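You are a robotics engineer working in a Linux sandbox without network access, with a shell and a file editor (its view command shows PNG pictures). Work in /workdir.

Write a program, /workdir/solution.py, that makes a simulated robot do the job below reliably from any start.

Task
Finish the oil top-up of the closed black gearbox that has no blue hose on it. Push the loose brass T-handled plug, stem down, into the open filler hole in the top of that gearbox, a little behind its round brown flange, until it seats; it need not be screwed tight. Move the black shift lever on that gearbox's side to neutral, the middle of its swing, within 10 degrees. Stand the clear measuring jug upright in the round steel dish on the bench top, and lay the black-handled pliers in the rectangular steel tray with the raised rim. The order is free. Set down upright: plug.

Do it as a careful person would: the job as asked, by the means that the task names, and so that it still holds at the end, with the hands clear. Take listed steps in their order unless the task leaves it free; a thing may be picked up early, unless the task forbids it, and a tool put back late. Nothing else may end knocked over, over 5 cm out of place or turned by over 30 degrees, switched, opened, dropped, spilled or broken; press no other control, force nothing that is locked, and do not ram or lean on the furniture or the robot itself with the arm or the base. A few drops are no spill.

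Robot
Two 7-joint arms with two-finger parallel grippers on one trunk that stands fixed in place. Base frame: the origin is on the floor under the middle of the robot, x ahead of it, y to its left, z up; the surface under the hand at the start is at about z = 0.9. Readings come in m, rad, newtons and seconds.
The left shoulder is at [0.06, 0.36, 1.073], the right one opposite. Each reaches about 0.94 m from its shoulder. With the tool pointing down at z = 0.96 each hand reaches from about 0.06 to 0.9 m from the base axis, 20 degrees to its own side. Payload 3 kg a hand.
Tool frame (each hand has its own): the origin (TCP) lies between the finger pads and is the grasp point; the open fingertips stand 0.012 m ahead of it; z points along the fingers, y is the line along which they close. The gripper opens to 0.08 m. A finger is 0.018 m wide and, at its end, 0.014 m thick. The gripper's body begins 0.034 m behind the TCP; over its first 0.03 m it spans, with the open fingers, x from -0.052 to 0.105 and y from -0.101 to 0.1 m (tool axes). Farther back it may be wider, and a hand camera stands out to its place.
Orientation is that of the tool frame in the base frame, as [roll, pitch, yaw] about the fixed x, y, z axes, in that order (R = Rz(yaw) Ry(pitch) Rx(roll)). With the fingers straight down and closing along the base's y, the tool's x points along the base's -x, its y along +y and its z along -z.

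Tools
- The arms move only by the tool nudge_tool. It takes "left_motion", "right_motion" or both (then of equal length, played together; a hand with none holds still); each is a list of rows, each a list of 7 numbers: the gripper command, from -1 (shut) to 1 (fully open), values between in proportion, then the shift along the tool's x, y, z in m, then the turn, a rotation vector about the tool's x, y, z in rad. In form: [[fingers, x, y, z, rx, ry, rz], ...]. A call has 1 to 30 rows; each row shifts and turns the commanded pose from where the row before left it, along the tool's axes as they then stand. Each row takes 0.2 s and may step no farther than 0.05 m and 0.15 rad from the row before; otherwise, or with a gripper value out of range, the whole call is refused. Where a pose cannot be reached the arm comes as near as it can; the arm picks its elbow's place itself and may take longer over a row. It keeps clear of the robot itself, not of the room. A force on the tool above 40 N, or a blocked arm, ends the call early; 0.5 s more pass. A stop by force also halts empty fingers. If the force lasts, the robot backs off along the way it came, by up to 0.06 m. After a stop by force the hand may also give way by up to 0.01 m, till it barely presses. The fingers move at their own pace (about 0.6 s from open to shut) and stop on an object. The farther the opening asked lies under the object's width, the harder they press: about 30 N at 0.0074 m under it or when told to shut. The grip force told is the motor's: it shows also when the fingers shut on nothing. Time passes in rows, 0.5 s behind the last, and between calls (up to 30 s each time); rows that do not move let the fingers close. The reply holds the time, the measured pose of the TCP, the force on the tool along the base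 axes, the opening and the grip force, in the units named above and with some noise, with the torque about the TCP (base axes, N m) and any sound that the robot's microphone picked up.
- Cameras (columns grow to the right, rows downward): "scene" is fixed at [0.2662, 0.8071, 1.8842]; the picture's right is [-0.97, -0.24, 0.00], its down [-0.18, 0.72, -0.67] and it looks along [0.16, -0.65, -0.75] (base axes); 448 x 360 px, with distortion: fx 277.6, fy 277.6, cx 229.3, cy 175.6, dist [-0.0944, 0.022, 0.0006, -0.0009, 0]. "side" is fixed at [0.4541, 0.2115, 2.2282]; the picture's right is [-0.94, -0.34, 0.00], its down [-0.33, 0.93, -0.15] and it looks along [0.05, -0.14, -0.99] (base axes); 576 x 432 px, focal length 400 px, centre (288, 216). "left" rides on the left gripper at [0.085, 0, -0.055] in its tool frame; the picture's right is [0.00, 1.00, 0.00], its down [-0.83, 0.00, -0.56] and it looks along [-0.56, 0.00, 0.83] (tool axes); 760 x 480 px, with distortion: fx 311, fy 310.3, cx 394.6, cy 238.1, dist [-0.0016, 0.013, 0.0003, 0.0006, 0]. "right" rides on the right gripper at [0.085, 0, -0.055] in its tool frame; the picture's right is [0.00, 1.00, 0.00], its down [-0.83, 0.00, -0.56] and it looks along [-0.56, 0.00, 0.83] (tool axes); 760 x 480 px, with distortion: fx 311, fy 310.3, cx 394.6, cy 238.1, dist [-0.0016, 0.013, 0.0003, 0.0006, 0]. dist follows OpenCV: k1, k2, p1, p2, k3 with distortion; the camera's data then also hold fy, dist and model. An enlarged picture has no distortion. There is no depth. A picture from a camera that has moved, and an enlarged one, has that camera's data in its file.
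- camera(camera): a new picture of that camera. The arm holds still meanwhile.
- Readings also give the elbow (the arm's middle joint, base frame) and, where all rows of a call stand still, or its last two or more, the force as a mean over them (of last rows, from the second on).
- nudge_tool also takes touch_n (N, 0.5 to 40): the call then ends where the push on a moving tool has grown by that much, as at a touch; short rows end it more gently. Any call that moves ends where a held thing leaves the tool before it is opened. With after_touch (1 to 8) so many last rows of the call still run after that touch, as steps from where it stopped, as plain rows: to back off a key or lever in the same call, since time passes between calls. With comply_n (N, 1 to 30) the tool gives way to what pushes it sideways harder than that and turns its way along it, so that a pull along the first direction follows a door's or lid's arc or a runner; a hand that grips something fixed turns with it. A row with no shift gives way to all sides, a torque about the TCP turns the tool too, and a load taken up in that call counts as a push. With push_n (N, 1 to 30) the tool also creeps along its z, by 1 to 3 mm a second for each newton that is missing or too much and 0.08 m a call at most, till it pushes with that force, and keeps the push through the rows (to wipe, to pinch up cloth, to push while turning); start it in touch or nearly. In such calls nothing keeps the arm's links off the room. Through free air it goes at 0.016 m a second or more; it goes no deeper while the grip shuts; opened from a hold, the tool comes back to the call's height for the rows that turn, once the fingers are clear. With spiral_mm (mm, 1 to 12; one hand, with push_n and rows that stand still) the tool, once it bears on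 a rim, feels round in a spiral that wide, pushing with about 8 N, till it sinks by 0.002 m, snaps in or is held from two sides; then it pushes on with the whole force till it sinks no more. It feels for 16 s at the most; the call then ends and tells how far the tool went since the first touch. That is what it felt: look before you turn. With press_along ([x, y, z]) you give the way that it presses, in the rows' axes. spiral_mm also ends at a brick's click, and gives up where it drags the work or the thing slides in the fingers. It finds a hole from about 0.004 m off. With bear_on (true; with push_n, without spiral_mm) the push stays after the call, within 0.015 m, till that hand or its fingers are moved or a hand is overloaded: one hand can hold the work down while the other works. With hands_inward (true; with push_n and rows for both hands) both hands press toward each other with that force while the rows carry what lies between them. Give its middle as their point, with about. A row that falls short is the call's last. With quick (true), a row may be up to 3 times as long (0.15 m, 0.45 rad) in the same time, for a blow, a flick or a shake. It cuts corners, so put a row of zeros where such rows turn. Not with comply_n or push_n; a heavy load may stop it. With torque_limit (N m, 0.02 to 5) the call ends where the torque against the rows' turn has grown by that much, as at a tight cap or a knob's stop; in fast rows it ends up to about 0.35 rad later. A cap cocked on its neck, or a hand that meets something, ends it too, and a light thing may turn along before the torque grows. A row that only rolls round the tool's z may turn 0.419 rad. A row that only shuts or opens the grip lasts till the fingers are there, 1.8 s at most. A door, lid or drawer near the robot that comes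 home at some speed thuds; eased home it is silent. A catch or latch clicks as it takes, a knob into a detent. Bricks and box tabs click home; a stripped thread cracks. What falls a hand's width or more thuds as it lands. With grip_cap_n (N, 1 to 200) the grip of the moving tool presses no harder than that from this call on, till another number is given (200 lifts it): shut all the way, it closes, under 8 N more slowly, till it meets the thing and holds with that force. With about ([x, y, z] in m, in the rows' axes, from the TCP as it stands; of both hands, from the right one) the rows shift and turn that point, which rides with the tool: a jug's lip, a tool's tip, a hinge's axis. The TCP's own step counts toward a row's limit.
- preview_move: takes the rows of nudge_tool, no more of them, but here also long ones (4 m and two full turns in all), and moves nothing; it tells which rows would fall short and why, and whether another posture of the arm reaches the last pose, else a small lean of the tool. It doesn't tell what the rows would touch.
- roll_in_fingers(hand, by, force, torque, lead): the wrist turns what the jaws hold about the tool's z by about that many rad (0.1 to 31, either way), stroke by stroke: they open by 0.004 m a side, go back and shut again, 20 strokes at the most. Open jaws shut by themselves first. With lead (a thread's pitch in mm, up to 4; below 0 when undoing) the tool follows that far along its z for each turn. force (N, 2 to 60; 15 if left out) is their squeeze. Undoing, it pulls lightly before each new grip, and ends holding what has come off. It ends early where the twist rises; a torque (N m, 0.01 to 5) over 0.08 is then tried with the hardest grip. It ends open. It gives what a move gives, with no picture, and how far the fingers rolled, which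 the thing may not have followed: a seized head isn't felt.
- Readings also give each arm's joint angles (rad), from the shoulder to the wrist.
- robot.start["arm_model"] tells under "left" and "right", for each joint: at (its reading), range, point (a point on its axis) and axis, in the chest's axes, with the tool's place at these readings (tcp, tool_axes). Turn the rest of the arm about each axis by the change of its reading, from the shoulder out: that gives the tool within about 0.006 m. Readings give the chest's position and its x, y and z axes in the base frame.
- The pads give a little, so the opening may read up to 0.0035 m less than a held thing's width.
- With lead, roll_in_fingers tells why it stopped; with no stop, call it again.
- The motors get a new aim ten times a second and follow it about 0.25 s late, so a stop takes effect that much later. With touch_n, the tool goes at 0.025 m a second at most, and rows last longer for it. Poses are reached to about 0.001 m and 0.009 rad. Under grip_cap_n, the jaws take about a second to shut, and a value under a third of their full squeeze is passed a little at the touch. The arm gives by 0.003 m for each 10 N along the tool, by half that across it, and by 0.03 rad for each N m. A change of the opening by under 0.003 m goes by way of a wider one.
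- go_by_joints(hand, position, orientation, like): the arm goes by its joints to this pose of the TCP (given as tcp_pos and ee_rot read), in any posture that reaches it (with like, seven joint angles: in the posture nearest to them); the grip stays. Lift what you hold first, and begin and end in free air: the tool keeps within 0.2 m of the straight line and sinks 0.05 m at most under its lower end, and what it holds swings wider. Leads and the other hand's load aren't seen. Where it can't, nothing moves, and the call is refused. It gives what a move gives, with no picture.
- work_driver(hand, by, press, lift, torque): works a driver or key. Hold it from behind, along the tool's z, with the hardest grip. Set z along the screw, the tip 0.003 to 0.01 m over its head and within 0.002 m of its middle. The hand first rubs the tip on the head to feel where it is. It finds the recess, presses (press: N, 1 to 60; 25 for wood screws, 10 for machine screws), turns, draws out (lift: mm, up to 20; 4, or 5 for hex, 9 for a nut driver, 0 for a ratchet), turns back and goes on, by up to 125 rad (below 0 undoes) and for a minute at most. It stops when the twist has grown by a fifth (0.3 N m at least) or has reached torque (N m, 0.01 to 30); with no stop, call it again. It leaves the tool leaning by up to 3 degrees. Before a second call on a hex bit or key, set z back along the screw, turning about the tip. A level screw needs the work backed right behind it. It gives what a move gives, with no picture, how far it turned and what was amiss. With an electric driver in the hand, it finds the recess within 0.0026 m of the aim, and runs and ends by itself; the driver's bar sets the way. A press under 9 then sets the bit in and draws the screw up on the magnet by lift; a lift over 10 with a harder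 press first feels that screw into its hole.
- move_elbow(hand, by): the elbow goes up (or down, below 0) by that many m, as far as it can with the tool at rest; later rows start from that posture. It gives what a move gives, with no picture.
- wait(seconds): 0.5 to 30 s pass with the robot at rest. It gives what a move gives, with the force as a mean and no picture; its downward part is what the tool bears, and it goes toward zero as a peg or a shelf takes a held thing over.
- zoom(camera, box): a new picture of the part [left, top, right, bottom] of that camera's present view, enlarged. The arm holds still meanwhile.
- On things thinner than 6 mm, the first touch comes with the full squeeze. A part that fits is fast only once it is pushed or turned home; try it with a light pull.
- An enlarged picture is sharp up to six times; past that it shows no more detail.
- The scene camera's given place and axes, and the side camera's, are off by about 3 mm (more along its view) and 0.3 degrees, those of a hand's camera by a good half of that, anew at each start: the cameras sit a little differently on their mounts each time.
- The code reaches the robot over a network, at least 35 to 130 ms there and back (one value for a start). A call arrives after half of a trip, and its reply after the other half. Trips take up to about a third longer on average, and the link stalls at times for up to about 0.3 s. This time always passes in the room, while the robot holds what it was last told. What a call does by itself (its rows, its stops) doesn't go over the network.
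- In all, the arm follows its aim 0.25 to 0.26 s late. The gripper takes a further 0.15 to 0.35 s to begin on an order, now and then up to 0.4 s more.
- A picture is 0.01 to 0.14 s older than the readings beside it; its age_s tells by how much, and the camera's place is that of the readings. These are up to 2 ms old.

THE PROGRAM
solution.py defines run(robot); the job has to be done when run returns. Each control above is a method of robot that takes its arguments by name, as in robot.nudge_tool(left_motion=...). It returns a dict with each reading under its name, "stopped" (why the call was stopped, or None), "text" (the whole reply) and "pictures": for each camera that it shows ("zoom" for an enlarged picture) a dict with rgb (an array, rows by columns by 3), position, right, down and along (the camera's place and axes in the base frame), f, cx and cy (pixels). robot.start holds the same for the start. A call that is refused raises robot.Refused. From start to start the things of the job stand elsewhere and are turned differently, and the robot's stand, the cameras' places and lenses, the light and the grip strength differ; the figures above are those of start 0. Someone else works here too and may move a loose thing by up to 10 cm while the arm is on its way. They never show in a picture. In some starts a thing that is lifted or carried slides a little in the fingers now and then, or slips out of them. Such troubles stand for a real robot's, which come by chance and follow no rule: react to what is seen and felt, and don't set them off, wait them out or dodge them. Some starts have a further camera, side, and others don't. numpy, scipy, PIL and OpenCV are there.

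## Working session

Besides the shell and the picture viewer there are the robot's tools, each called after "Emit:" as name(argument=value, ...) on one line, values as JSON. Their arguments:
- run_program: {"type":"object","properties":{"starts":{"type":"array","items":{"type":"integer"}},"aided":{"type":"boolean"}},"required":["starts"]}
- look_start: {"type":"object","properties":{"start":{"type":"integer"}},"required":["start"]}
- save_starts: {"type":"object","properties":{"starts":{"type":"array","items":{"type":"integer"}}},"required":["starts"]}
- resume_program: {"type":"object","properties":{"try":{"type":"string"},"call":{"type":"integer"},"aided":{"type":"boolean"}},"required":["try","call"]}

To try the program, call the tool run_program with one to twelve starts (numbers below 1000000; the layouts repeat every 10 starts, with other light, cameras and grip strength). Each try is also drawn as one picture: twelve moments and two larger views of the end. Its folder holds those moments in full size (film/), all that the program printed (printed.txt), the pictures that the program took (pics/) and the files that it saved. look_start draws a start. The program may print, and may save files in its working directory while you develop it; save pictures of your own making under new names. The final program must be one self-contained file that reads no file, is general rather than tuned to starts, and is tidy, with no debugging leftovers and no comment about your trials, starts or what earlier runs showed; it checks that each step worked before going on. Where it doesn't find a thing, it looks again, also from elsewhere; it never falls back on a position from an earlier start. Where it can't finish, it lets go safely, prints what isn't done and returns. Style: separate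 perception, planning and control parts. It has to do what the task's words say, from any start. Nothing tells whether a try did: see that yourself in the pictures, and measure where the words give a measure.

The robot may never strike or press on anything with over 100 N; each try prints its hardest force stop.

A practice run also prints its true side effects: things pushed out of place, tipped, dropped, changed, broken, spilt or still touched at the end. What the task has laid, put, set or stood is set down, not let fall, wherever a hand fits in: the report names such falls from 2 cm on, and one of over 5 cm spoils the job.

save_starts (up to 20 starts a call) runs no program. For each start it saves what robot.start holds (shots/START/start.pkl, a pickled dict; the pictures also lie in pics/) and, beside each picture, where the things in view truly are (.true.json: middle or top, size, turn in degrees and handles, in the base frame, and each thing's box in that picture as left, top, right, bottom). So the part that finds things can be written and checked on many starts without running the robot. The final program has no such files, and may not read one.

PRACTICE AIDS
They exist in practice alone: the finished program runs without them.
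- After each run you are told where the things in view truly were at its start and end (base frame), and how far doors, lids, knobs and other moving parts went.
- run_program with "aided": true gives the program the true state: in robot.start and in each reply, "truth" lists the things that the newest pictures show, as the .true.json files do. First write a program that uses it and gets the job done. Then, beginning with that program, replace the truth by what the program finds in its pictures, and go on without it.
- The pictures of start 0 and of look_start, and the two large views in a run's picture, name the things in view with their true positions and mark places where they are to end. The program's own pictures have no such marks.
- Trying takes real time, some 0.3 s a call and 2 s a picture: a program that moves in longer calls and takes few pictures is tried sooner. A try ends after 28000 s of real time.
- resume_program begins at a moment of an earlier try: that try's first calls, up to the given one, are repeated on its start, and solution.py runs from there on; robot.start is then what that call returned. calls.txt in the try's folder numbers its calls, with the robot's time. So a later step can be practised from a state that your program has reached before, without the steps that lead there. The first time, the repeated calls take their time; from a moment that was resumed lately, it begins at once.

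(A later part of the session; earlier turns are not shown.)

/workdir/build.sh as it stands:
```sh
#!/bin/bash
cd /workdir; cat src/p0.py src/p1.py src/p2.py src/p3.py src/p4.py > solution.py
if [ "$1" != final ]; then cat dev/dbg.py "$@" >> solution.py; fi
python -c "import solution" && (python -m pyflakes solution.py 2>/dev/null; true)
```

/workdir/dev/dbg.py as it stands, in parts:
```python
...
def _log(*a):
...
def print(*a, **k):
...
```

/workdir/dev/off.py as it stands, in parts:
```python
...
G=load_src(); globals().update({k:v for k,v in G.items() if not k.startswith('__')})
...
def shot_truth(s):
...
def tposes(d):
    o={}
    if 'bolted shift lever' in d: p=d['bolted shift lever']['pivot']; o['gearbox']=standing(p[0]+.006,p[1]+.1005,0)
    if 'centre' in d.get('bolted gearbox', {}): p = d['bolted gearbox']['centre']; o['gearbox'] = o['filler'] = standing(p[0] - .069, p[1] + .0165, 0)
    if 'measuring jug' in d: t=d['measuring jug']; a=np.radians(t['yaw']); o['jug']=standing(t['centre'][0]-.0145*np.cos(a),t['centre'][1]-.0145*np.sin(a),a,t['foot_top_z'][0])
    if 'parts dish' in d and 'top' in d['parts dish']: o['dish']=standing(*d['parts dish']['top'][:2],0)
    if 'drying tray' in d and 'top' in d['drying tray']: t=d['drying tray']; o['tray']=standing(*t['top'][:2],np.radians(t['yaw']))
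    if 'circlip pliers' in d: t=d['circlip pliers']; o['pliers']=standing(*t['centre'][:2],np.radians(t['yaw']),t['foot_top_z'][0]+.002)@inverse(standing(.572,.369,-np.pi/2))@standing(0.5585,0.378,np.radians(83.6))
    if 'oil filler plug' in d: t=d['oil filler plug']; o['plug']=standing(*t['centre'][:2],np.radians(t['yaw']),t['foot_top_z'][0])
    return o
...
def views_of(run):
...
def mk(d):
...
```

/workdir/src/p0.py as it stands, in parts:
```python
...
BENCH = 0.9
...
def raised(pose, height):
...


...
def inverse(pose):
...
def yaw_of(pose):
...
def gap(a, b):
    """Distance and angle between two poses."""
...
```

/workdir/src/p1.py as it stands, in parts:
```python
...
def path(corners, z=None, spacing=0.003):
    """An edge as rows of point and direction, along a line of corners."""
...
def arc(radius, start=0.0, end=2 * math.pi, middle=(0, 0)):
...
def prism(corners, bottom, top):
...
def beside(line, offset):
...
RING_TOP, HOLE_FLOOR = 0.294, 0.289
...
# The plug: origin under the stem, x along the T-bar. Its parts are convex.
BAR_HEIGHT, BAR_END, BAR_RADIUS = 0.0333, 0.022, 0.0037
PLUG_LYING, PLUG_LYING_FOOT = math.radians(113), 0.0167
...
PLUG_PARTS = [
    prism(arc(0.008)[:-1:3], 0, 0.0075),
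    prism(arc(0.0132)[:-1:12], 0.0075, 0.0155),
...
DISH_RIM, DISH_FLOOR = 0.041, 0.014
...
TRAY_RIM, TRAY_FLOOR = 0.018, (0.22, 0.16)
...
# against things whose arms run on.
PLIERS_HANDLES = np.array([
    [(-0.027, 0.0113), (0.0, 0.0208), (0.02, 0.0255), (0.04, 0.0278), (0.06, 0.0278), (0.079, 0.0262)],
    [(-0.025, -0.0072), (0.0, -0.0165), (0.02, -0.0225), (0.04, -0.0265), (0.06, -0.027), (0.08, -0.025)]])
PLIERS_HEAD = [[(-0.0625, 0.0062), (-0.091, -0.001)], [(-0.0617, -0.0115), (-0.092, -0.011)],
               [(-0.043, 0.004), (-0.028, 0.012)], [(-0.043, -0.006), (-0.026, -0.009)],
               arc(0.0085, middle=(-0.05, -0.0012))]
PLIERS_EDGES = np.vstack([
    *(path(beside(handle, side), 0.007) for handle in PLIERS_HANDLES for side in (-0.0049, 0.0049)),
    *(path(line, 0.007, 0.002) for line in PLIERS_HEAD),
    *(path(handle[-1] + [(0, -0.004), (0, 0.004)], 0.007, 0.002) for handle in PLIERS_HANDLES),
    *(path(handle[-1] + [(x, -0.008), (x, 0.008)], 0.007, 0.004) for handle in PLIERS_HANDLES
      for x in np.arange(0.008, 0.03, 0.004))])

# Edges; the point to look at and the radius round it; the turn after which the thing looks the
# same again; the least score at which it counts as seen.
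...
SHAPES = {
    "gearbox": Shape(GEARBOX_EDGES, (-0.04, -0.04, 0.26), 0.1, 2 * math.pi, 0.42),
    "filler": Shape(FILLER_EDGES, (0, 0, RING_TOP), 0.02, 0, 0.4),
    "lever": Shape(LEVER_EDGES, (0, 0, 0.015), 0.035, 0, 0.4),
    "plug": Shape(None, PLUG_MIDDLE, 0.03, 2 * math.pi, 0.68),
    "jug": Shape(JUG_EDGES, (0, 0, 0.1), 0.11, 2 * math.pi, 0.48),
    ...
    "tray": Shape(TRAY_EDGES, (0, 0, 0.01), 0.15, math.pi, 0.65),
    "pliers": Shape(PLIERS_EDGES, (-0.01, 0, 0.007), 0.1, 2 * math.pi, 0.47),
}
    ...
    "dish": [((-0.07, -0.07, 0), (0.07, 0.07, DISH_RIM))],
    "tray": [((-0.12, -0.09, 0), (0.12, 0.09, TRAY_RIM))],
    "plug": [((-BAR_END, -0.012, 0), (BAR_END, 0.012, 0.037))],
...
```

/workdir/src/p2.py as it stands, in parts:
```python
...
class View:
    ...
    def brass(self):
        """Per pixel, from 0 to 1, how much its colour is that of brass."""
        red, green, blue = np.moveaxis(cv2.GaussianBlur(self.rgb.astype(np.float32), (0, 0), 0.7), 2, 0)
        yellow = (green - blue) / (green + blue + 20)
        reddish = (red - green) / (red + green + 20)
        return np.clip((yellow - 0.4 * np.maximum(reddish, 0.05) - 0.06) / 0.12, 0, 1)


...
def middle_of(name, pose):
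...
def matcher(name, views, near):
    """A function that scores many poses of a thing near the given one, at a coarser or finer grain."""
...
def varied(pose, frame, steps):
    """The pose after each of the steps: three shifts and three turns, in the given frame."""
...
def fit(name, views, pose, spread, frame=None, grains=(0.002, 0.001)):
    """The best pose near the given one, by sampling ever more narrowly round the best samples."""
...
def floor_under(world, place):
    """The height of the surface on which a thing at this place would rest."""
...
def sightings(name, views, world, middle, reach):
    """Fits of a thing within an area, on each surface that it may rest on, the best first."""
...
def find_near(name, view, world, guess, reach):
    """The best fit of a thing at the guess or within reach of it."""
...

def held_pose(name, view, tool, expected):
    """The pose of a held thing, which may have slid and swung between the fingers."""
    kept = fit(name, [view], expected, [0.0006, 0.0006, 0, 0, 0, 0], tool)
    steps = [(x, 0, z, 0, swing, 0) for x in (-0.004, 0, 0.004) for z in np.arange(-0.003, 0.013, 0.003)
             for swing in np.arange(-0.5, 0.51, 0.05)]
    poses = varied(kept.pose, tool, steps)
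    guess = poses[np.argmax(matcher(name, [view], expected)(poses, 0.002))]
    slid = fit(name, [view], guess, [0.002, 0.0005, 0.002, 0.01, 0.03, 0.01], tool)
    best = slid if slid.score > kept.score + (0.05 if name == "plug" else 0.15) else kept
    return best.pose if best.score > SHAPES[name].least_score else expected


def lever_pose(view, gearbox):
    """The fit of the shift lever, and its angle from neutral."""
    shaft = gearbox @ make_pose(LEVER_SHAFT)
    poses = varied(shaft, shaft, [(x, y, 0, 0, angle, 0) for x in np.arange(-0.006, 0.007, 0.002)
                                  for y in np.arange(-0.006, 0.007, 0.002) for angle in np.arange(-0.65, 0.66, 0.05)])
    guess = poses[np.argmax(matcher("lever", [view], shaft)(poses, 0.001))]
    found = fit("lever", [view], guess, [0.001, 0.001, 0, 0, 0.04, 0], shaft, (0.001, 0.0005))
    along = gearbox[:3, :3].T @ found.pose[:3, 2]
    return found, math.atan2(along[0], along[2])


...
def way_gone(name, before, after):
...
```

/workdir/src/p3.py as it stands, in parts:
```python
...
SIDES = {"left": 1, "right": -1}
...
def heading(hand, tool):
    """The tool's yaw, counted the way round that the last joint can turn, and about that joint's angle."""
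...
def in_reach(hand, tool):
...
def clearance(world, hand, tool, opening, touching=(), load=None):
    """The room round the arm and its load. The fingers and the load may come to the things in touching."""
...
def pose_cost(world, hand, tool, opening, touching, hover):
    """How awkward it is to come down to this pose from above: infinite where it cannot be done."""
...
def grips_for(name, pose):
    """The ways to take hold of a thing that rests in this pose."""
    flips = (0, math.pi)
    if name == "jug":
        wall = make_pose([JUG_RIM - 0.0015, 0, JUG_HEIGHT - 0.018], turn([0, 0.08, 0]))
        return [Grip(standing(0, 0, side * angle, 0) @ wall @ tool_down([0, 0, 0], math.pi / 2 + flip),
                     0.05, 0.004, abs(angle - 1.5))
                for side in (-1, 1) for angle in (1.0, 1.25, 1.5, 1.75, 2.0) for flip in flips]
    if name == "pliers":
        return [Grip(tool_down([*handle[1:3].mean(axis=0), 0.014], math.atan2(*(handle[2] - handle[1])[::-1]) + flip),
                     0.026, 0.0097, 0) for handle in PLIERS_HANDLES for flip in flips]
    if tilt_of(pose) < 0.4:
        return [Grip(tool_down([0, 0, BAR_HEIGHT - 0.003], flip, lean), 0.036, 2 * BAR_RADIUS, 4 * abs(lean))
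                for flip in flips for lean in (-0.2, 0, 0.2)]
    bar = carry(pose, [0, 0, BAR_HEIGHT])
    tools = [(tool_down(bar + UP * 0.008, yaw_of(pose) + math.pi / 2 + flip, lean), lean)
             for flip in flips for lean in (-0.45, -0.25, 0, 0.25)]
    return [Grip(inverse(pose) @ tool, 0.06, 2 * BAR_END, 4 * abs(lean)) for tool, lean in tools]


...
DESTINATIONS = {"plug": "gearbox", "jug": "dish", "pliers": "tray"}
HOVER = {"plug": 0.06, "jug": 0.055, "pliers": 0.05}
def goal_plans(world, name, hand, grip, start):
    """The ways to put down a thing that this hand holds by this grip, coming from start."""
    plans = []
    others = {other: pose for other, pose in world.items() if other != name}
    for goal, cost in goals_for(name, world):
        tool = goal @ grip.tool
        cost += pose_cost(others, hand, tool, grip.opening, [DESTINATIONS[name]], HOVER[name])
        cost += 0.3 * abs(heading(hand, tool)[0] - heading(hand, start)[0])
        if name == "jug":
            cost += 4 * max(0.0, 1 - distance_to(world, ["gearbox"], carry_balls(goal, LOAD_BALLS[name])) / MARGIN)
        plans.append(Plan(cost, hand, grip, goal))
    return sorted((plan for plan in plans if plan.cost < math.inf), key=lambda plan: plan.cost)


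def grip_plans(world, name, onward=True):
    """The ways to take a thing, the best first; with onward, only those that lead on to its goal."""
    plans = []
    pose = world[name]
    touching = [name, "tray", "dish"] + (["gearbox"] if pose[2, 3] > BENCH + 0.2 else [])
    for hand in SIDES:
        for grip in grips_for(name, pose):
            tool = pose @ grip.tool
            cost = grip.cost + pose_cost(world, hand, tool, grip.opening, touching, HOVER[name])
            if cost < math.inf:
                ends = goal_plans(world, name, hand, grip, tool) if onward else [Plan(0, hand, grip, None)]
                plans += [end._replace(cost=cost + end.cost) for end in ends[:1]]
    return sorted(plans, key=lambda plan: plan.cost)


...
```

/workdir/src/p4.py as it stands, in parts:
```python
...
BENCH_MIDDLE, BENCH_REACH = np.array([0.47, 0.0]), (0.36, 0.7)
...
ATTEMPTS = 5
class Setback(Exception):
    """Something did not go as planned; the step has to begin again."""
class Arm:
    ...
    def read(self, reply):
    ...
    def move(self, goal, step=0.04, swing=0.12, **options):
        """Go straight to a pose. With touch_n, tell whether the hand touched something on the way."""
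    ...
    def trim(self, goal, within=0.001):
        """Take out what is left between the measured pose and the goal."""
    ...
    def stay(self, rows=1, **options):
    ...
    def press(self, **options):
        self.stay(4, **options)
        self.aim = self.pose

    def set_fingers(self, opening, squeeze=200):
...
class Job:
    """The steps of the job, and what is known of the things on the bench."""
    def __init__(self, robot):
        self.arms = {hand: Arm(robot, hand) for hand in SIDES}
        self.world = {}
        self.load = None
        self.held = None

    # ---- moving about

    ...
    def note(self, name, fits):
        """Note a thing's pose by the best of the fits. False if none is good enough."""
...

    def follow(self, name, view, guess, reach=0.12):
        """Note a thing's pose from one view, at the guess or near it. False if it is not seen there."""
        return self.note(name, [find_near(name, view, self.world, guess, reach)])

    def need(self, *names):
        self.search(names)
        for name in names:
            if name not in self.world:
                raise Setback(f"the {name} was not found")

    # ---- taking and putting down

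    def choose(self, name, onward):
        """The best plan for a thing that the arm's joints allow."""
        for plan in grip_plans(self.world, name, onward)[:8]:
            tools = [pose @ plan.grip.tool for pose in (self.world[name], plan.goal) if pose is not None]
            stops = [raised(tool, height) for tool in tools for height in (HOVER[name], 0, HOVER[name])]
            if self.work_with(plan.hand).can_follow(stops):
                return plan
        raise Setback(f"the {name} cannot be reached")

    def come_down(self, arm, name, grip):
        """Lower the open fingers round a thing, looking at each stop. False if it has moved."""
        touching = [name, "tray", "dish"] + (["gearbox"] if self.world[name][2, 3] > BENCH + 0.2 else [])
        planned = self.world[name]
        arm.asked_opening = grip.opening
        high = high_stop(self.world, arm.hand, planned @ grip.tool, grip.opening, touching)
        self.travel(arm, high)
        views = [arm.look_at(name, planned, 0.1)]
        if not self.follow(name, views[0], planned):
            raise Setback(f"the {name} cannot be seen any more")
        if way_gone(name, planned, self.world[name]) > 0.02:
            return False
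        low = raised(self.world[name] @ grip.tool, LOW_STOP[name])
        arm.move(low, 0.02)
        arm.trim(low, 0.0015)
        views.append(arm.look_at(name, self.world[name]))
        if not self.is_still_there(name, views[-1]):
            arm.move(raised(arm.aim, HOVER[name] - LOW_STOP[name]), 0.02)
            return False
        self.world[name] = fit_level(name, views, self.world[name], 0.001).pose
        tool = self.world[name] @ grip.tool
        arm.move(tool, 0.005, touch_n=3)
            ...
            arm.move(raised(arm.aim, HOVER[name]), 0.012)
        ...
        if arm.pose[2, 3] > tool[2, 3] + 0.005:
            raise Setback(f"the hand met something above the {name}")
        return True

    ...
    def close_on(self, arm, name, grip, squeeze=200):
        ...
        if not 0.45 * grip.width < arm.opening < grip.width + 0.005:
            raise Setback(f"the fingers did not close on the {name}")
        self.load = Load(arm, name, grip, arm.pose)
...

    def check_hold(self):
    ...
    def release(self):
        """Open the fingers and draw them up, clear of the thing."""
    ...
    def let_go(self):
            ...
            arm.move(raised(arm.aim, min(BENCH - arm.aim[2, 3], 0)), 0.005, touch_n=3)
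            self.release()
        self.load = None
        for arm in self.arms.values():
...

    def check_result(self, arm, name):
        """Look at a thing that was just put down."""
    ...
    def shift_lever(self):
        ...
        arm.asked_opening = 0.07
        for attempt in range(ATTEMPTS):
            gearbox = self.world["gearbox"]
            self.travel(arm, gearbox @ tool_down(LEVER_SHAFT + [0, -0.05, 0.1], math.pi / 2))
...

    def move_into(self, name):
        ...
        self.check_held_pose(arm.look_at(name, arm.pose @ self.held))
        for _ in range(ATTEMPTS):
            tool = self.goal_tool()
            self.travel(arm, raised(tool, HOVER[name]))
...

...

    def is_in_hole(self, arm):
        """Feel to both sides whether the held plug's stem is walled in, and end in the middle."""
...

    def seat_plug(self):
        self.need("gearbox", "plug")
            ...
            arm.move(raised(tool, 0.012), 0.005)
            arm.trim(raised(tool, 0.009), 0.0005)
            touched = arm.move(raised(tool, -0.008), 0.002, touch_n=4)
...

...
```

```bash
cd /workdir && cat > dev/ed.py <<'E'
def sub(f,a,b):
    f='/workdir/'+f; s=open(f).read(); assert s.count(a)==1,(f,a,s.count(a)); open(f,'w').write(s.replace(a,b))
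def span(f,a,b,new):
    f='/workdir/'+f; s=open(f).read(); i=s.index(a); j=s.index(b,i) if b else len(s); open(f,'w').write(s[:i]+new+s[j:])
E
cd dev && python - <<'E'
from ed import *
span('src/p1.py',"PLIERS_HANDLES = ","# Edges; the point",'''PLIERS_HANDLES = np.array([
    [(-0.027, 0.0101), (0.0, 0.02), (0.02, 0.0251), (0.04, 0.0278), (0.06, 0.0278), (0.078, 0.0258)],
    [(-0.025, -0.0072), (0.0, -0.0161), (0.02, -0.0225), (0.04, -0.0265), (0.06, -0.027), (0.079, -0.0246)]])
PLIERS_HEAD = [[(-0.0625, 0.0062), (-0.091, -0.001)], [(-0.0617, -0.0125), (-0.092, -0.012)],
               [(-0.043, 0.006), (-0.028, 0.012)], [(-0.043, -0.006), (-0.026, -0.009)]]
PLIERS_EDGES = np.vstack([
    *(path(beside(handle, side), 0.007) for handle in PLIERS_HANDLES for side in (-0.0046, 0.0046)),
    *(path(line, 0.004, 0.002) for line in PLIERS_HEAD), path(arc(0.0089, middle=(-0.05, -0.0007)), 0.008, 0.0015),
    *(path(handle[-1] + [(x, -0.008), (x, 0.008)], 0.007, 0.004) for handle in PLIERS_HANDLES
      for x in np.arange(0.008, 0.025, 0.004))])

''')
E
cat > u13.py <<'E'
from off import *
V=views_of('012_start13'); W=views_of('014_start15'); X=views_of('014_start23'); Y=views_of('014_start14')
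full=PLIERS_EDGES
for name,E in (('rungs',full),('none',full[:-40])):
    G['SHAPES']['pliers']=SHAPES['pliers']._replace(edges=E)
    print(name,'true zoom',[round(find_near('pliers',mk(d),{},mk(d).T['pliers'],.015).score,2) for d in (W[11],W[14],X[9],X[50],Y[11])])
    print('  false zoom',[round(sightings('pliers',[mk(d)],{},np.array([.4,y]),(.15,.15))[0].score,2) for d,y in ((V[9],-.64),(V[72],-.64),(W[75],-.44))])
    for D in (V,W,X,Y):
        vs=[mk(D[n]) for n in sorted(D)[:2]]; T=vs[0].T.get('pliers',vs[1].T['pliers'])
        print('  survey',[(round(f.score,2),int(1e3*gap(f.pose,T)[0])) for f in sightings('pliers',vs,{},BENCH_MIDDLE,BENCH_REACH)[:4]])
E
python u13.py
```

```text
rungs true zoom [0.79, 0.77, 0.73, 0.61, 0.83]
  false zoom [0.46, 0.4, 0.47]
  survey [(0.55, 0), (0.44, 872), (0.44, 842), (0.41, 840)]
  survey [(0.56, 7), (0.47, 888), (0.44, 928), (0.44, 853)]
  survey [(0.54, 2), (0.45, 844), (0.45, 922), (0.45, 877)]
  survey [(0.59, 2), (0.44, 854), (0.42, 887), (0.42, 927)]
none true zoom [0.91, 0.89, 0.83, 0.81, 0.95]
  false zoom [0.59, 0.5, 0.6]
  survey [(0.62, 0), (0.59, 889), (0.58, 851), (0.57, 872)]
  survey [(0.61, 6), (0.57, 893), (0.56, 853), (0.54, 917)]
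  survey [(0.62, 2), (0.58, 853), (0.58, 886), (0.5, 910)]
  survey [(0.6, 4), (0.55, 854), (0.54, 890), (0.52, 914)]
```

```bash
cd /workdir/dev && python - <<'E'
from ed import *
sub('src/p1.py','2 * math.pi, 0.47)','2 * math.pi, 0.53)')
sub('src/p1.py',"    prism(arc(0.008)[:-1:3], 0, 0.0075),","    prism(arc(0.0078)[:-1:3], 0.0004, 0.0075),")
sub('src/p1.py',"0.0333, 0.022, 0.0037","0.0333, 0.0218, 0.0037")
sub('src/p1.py','''    "tray": [((-0.12, -0.09, 0), (0.12, 0.09, TRAY_RIM))],''','''    "tray": [((-0.12, -0.09, 0), (0.12, -0.082, TRAY_RIM)), ((-0.12, 0.082, 0), (0.12, 0.09, TRAY_RIM)),
             ((-0.12, -0.09, 0), (-0.112, 0.09, TRAY_RIM)), ((0.112, -0.09, 0), (0.12, 0.09, TRAY_RIM))],''')
sub('src/p2.py',"(yellow - 0.4 * np.maximum(reddish, 0.05) - 0.06) / 0.12","(yellow - 0.35 * np.maximum(reddish, 0.05) - 0.075) / 0.09")
span('src/p2.py',"def held_pose","def lever_pose",'''def held_pose(name, view, tool, expected):
    """The pose of a held thing: the fingers have centred it, and it may have slid and swung between them."""
    least = SHAPES[name].least_score
    kept = fit(name, [view], expected, [0, 0.0015, 0, 0, 0, 0], tool)
    steps = [(x, 0, z, 0, swing, 0) for x in (-0.004, 0, 0.004) for z in np.arange(-0.003, 0.013, 0.003)
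             for swing in np.arange(-0.5, 0.51, 0.05)]
    poses = varied(kept.pose, tool, steps)
    guess = poses[np.argmax(matcher(name, [view], expected)(poses, 0.002))]
    slid = fit(name, [view], guess, [0.002, 0.0005, 0.002, 0.01, 0.03, 0.01], tool)
    distance, angle = gap(slid.pose, kept.pose)
    if (distance > 0.003 or angle > 0.09) and slid.score > max(least, kept.score + (0.05 if name == "plug" else 0.15)):
        return slid.pose
    return kept.pose if kept.score > least else expected


''')
sub('src/p3.py','''def grip_plans(world, name, onward=True):
    """The ways to take a thing, the best first; with onward, only those that lead on to its goal."""
    plans = []
    pose = world[name]
    touching = [name, "tray", "dish"] + (["gearbox"] if pose[2, 3] > BENCH + 0.2 else [])
    for hand in SIDES:
        for grip in grips_for(name, pose):
            tool = pose @ grip.tool
            cost = grip.cost + pose_cost(world, hand, tool, grip.opening, touching, HOVER[name])
''','''def touchable(world, name):
    """A thing and what it rests on."""
    place = middle_of(name, world[name])
    return [name] + {0: [], DISH_FLOOR: ["dish"], HOLE_FLOOR: ["gearbox"]}[round(floor_under(world, place) - BENCH, 4)]


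def grip_plans(world, name, failed, onward):
    """The ways to take a thing, the best first, and those near a failed tool pose last.

    With onward, only those count that lead on to the thing's goal.
    """
    plans = []
    pose = world[name]
    for hand in SIDES:
        for grip in grips_for(name, pose):
            tool = pose @ grip.tool
            cost = grip.cost + pose_cost(world, hand, tool, grip.opening, touchable(world, name), HOVER[name])
            cost += 4 * sum(distance < 0.012 and angle < 0.15 for distance, angle in (gap(tool, t) for t in failed))
''')
sub('src/p3.py',"                     0.026, 0.0097, 0)","                     0.024, 0.0097, 0)")
sub('src/p3.py',"        cost += pose_cost(others, hand, tool, grip.opening, [DESTINATIONS[name]], HOVER[name])","        cost += pose_cost(others, hand, tool, grip.opening, [\"gearbox\"] * (name == \"plug\"), HOVER[name])")
sub('src/p4.py',"        self.held = None\n","        self.held = None\n        self.failed_grips = []\n")
sub('src/p4.py',"grip_plans(self.world, name, onward)","grip_plans(self.world, name, self.failed_grips, onward)")
sub('src/p4.py','''        touching = [name, "tray", "dish"] + (["gearbox"] if self.world[name][2, 3] > BENCH + 0.2 else [])
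''','')
sub('src/p4.py',"planned @ grip.tool, grip.opening, touching)","planned @ grip.tool, grip.opening, touchable(self.world, name))")
sub('src/p4.py','''            raise Setback(f"the hand met something above''','''            self.failed_grips.append(tool)
            raise Setback(f"the hand met something above''')
sub('src/p4.py','''            raise Setback(f"the fingers did not close''','''            self.failed_grips.append(arm.aim)
            raise Setback(f"the fingers did not close''')
span('src/p4.py',"    def follow(","    def need(",'''    def follow(self, name, view, guess, reach=0.12):
        """Note a thing's pose from one view, at the guess or near it. False if it is not seen there.

        Where the thing is expected, a poorer fit will do.
        """
        found = find_near(name, view, self.world, guess, reach)
        if way_gone(name, guess, found.pose) < 0.012:
            found = found._replace(score=found.score / 0.72)
        return self.note(name, [found])

''')
span('src/p4.py',"    def is_in_hole","    def seat_plug",'''    def push_in(self, arm, seated):
        """Push the held plug down; if it rests on the ring, feel round for the hole. Tell whether it is in."""
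        if not arm.move(raised(seated, -0.008), 0.002, touch_n=4):
            return False
        arm.press(push_n=12)
        self.check_hold()
        is_in = arm.pose[2, 3] < seated[2, 3] + 0.0015
        if not is_in:
            is_in = "sank" in (arm.press(push_n=12, spiral_mm=4) or "")
            self.check_hold()
        return is_in

''')
span('src/p4.py',"            arm.trim(raised(tool, 0.009)","                self.release()\n                return self.check_result(arm, \"plug\")",'''            arm.trim(raised(tool, 0.009), 0.0007)
            if self.push_in(arm, tool):
''')
sub('src/p4.py','''        self.stay(4, **options)
        self.aim = self.pose
''','''        stopped = self.stay(5, **options)
        self.aim = self.pose
        return stopped
''')
sub('src/p4.py',"        for attempt in range(ATTEMPTS):\n            self.find_filler","        for _ in range(ATTEMPTS):\n            self.find_filler")
sub('src/p4.py',"        for attempt in range(ATTEMPTS):\n            gearbox","        for _ in range(ATTEMPTS):\n            gearbox")
E
cat > cal.py <<'E'
_pi = Job.push_in
def _probe(s, arm, tool):
    r = _pi(s, arm, tool); _log('CAL', r, arm.hand, np.round(1e3 * (inverse(tool) @ arm.pose)[:3, 3], 1)); return r
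Job.push_in = _probe
E
cat cal.py >> dbg.py; cat t7.py
```

```text
from off import *
for s in range(10):
    W=tposes(shot_truth(s)); o=[]
    for n in ('jug','pliers','plug'):
        t=time.time(); P=grip_plans(W,n); p=P[0]; a=W[n]@p.grip.tool; b=p.goal@p.grip.tool
        oth={k:v for k,v in W.items() if k!=n}
        w=route(oth,p.hand,raised(a,HOVER[n]),raised(b,HOVER[n]),0.01,(),carry_balls(inverse(p.grip.tool),LOAD_BALLS[n]))
        o.append(f"{n} {len(P)} {p.hand[0]} c{p.cost:.1f} {np.degrees(heading(p.hand,a)[0]):.0f}>{np.degrees(heading(p.hand,b)[0]):.0f} g{np.degrees(yaw_of(p.goal)):.0f} clr{clearance(W,p.hand,a,p.grip.opening,[n,'tray','dish'])*1e3:.0f} w{w and len(w)} {time.time()-t:.1f}s")
    print(s,' | '.join(o))
```

```bash
cd /workdir/dev && sed -i "s/grip_plans(W,n)/grip_plans(W,n,[],True)/; s/\[n,'tray','dish'\]/[n]/" t7.py && python t7.py && cd .. && ./build.sh
```

```text
Traceback (most recent call last):
  File "/workdir/dev/t7.py", line 5, in <module>
    t=time.time(); P=grip_plans(W,n,[],True); p=P[0]; a=W[n]@p.grip.tool; b=p.goal@p.grip.tool
                     ~~~~~~~~~~^^^^^^^^^^^^^
  File "sol", line 728, in grip_plans
  File "sol", line 645, in pose_cost
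  File "sol", line 645, in <genexpr>
  File "sol", line 609, in clearance
  File "sol", line 596, in distance_to
KeyError: 'filler'
```

```bash
cd /workdir/dev && sed -i "s/o\['gearbox'\] = o\['filler'\] = /o['gearbox'] = /" off.py && python t7.py && cd .. && ./build.sh
```

```text
0 jug 13 r c2.3 55>49 g-135 clr106 w2 0.4s | pliers 4 l c2.1 -114>-104 g94 clr34 w2 0.0s | plug 5 l c3.9 -90>-90 g-90 clr27 w2 0.1s
1 jug 11 r c2.2 94>49 g-135 clr140 w2 0.4s | pliers 3 l c2.4 -114>-3 g-165 clr34 w2 0.0s | plug 6 l c3.7 -90>-90 g-90 clr27 w2 0.1s
2 jug 20 r c3.4 176>49 g-135 clr154 w2 0.6s | pliers 4 l c1.9 -114>-25 g173 clr33 w2 0.0s | plug 3 l c3.6 -90>-90 g-90 clr27 w2 0.1s
3 jug 13 r c2.1 67>131 g135 clr152 w2 0.4s | pliers 4 l c2.7 -114>-101 g97 clr30 w2 0.0s | plug 3 r c3.9 90>90 g-90 clr27 w2 0.1s
4 jug 40 r c2.8 181>49 g-135 clr154 w2 0.7s | pliers 2 l c2.2 -114>-14 g-176 clr36 w2 0.0s | plug 6 l c3.3 -90>-90 g-90 clr27 w2 0.1s
5 jug 25 r c3.0 94>131 g135 clr114 w2 0.5s | pliers 2 l c1.9 -114>-102 g96 clr30 w2 0.0s | plug 3 l c3.6 -90>-90 g-90 clr27 w2 0.1s
6 jug 12 r c1.9 93>49 g-135 clr145 w2 0.4s | pliers 4 l c1.5 -82>-77 g89 clr18 w2 0.0s | plug 6 l c3.3 -90>-90 g-90 clr27 w2 0.1s
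7 jug 7 r c2.7 107>49 g-135 clr19 w3 0.3s | pliers 3 l c1.9 -82>-50 g116 clr37 w2 0.0s | plug 1 r c7.6 90>120 g-60 clr1 w2 0.0s
8 jug 40 r c2.3 -15>-19 g165 clr154 w2 0.7s | pliers 4 l c1.6 -114>-26 g172 clr34 w2 0.0s | plug 5 l c2.9 -90>-90 g-90 clr27 w2 0.1s
9 jug 27 r c2.5 133>131 g135 clr106 w2 0.5s | pliers 2 l c2.2 66>10 g28 clr22 w2 0.0s | plug 3 l c3.6 -90>-90 g-90 clr27 w2 0.1s
```

```bash
cd /workdir/dev && cat > u14.py <<'E'
from off import *
W=tposes(shot_truth(7))
for k,P in W.items(): print(k,P[:2,3],round(np.degrees(yaw_of(P))))
for drop in ((),('jug',)):
  w={k:v for k,v in W.items() if k not in drop}
  for h in SIDES:
    for g in grips_for('plug',W['plug']):
        t=W['plug']@g.tool
        print(drop,h,round(np.degrees(heading(h,t)[0])),g.cost,in_reach(h,t),{k:round(1e3*clearance({k:w[k]},h,t,g.opening,['plug'])) for k in w if k!='plug'}, round(pose_cost(w,h,t,g.opening,['plug'],.06),1), len(goal_plans(w,'plug',h,g,t)))
E
python u14.py
```

```text
gearbox [ 0.617  -0.1035] 0
jug [ 0.4407 -0.1669] -77
dish [ 0.651 -0.411] 0
tray [0.383 0.43 ] 116
pliers [0.5585 0.228 ] 84
plug [0.44 0.  ] -90
() left -90 0.8 True {'gearbox': 39, 'jug': 41, 'dish': 41, 'tray': 41, 'pliers': 41} 1.5 0
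() left -90 0 True {'gearbox': 27, 'jug': 44, 'dish': 59, 'tray': 59, 'pliers': 59} 1.5 0
() left -90 0.8 True {'gearbox': 7, 'jug': 16, 'dish': 57, 'tray': 57, 'pliers': 57} 3.0 0
() left 90 0.8 False {'gearbox': 7, 'jug': -20, 'dish': 41, 'tray': 41, 'pliers': 41} inf 0
() left 90 0 False {'gearbox': 27, 'jug': -11, 'dish': 59, 'tray': 59, 'pliers': 59} inf 0
() left 90 0.8 False {'gearbox': 39, 'jug': 1, 'dish': 57, 'tray': 57, 'pliers': 57} inf 0
() right -90 0.8 False {'gearbox': 39, 'jug': 41, 'dish': 41, 'tray': 41, 'pliers': 41} inf 8
() right -90 0 False {'gearbox': 27, 'jug': 32, 'dish': 59, 'tray': 59, 'pliers': 59} inf 10
() right -90 0.8 False {'gearbox': 7, 'jug': 4, 'dish': 57, 'tray': 57, 'pliers': 57} inf 8
() right 90 0.8 True {'gearbox': 7, 'jug': -20, 'dish': 41, 'tray': 41, 'pliers': 41} inf 8
() right 90 0 True {'gearbox': 27, 'jug': -11, 'dish': 59, 'tray': 59, 'pliers': 59} inf 10
() right 90 0.8 True {'gearbox': 39, 'jug': 1, 'dish': 57, 'tray': 57, 'pliers': 57} 4.2 8
('jug',) left -90 0.8 True {'gearbox': 39, 'dish': 41, 'tray': 41, 'pliers': 41} 1.5 0
('jug',) left -90 0 True {'gearbox': 27, 'dish': 59, 'tray': 59, 'pliers': 59} 1.5 0
('jug',) left -90 0.8 True {'gearbox': 7, 'dish': 57, 'tray': 57, 'pliers': 57} 3.0 0
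('jug',) left 90 0.8 False {'gearbox': 7, 'dish': 41, 'tray': 41, 'pliers': 41} inf 0
('jug',) left 90 0 False {'gearbox': 27, 'dish': 59, 'tray': 59, 'pliers': 59} inf 0
('jug',) left 90 0.8 False {'gearbox': 39, 'dish': 57, 'tray': 57, 'pliers': 57} inf 0
('jug',) right -90 0.8 False {'gearbox': 39, 'dish': 41, 'tray': 41, 'pliers': 41} inf 8
('jug',) right -90 0 False {'gearbox': 27, 'dish': 59, 'tray': 59, 'pliers': 59} inf 10
('jug',) right -90 0.8 False {'gearbox': 7, 'dish': 57, 'tray': 57, 'pliers': 57} inf 8
('jug',) right 90 0.8 True {'gearbox': 7, 'dish': 41, 'tray': 41, 'pliers': 41} 3.0 8
('jug',) right 90 0 True {'gearbox': 27, 'dish': 59, 'tray': 59, 'pliers': 59} 1.5 10
('jug',) right 90 0.8 True {'gearbox': 39, 'dish': 57, 'tray': 57, 'pliers': 57} 1.5 8
```

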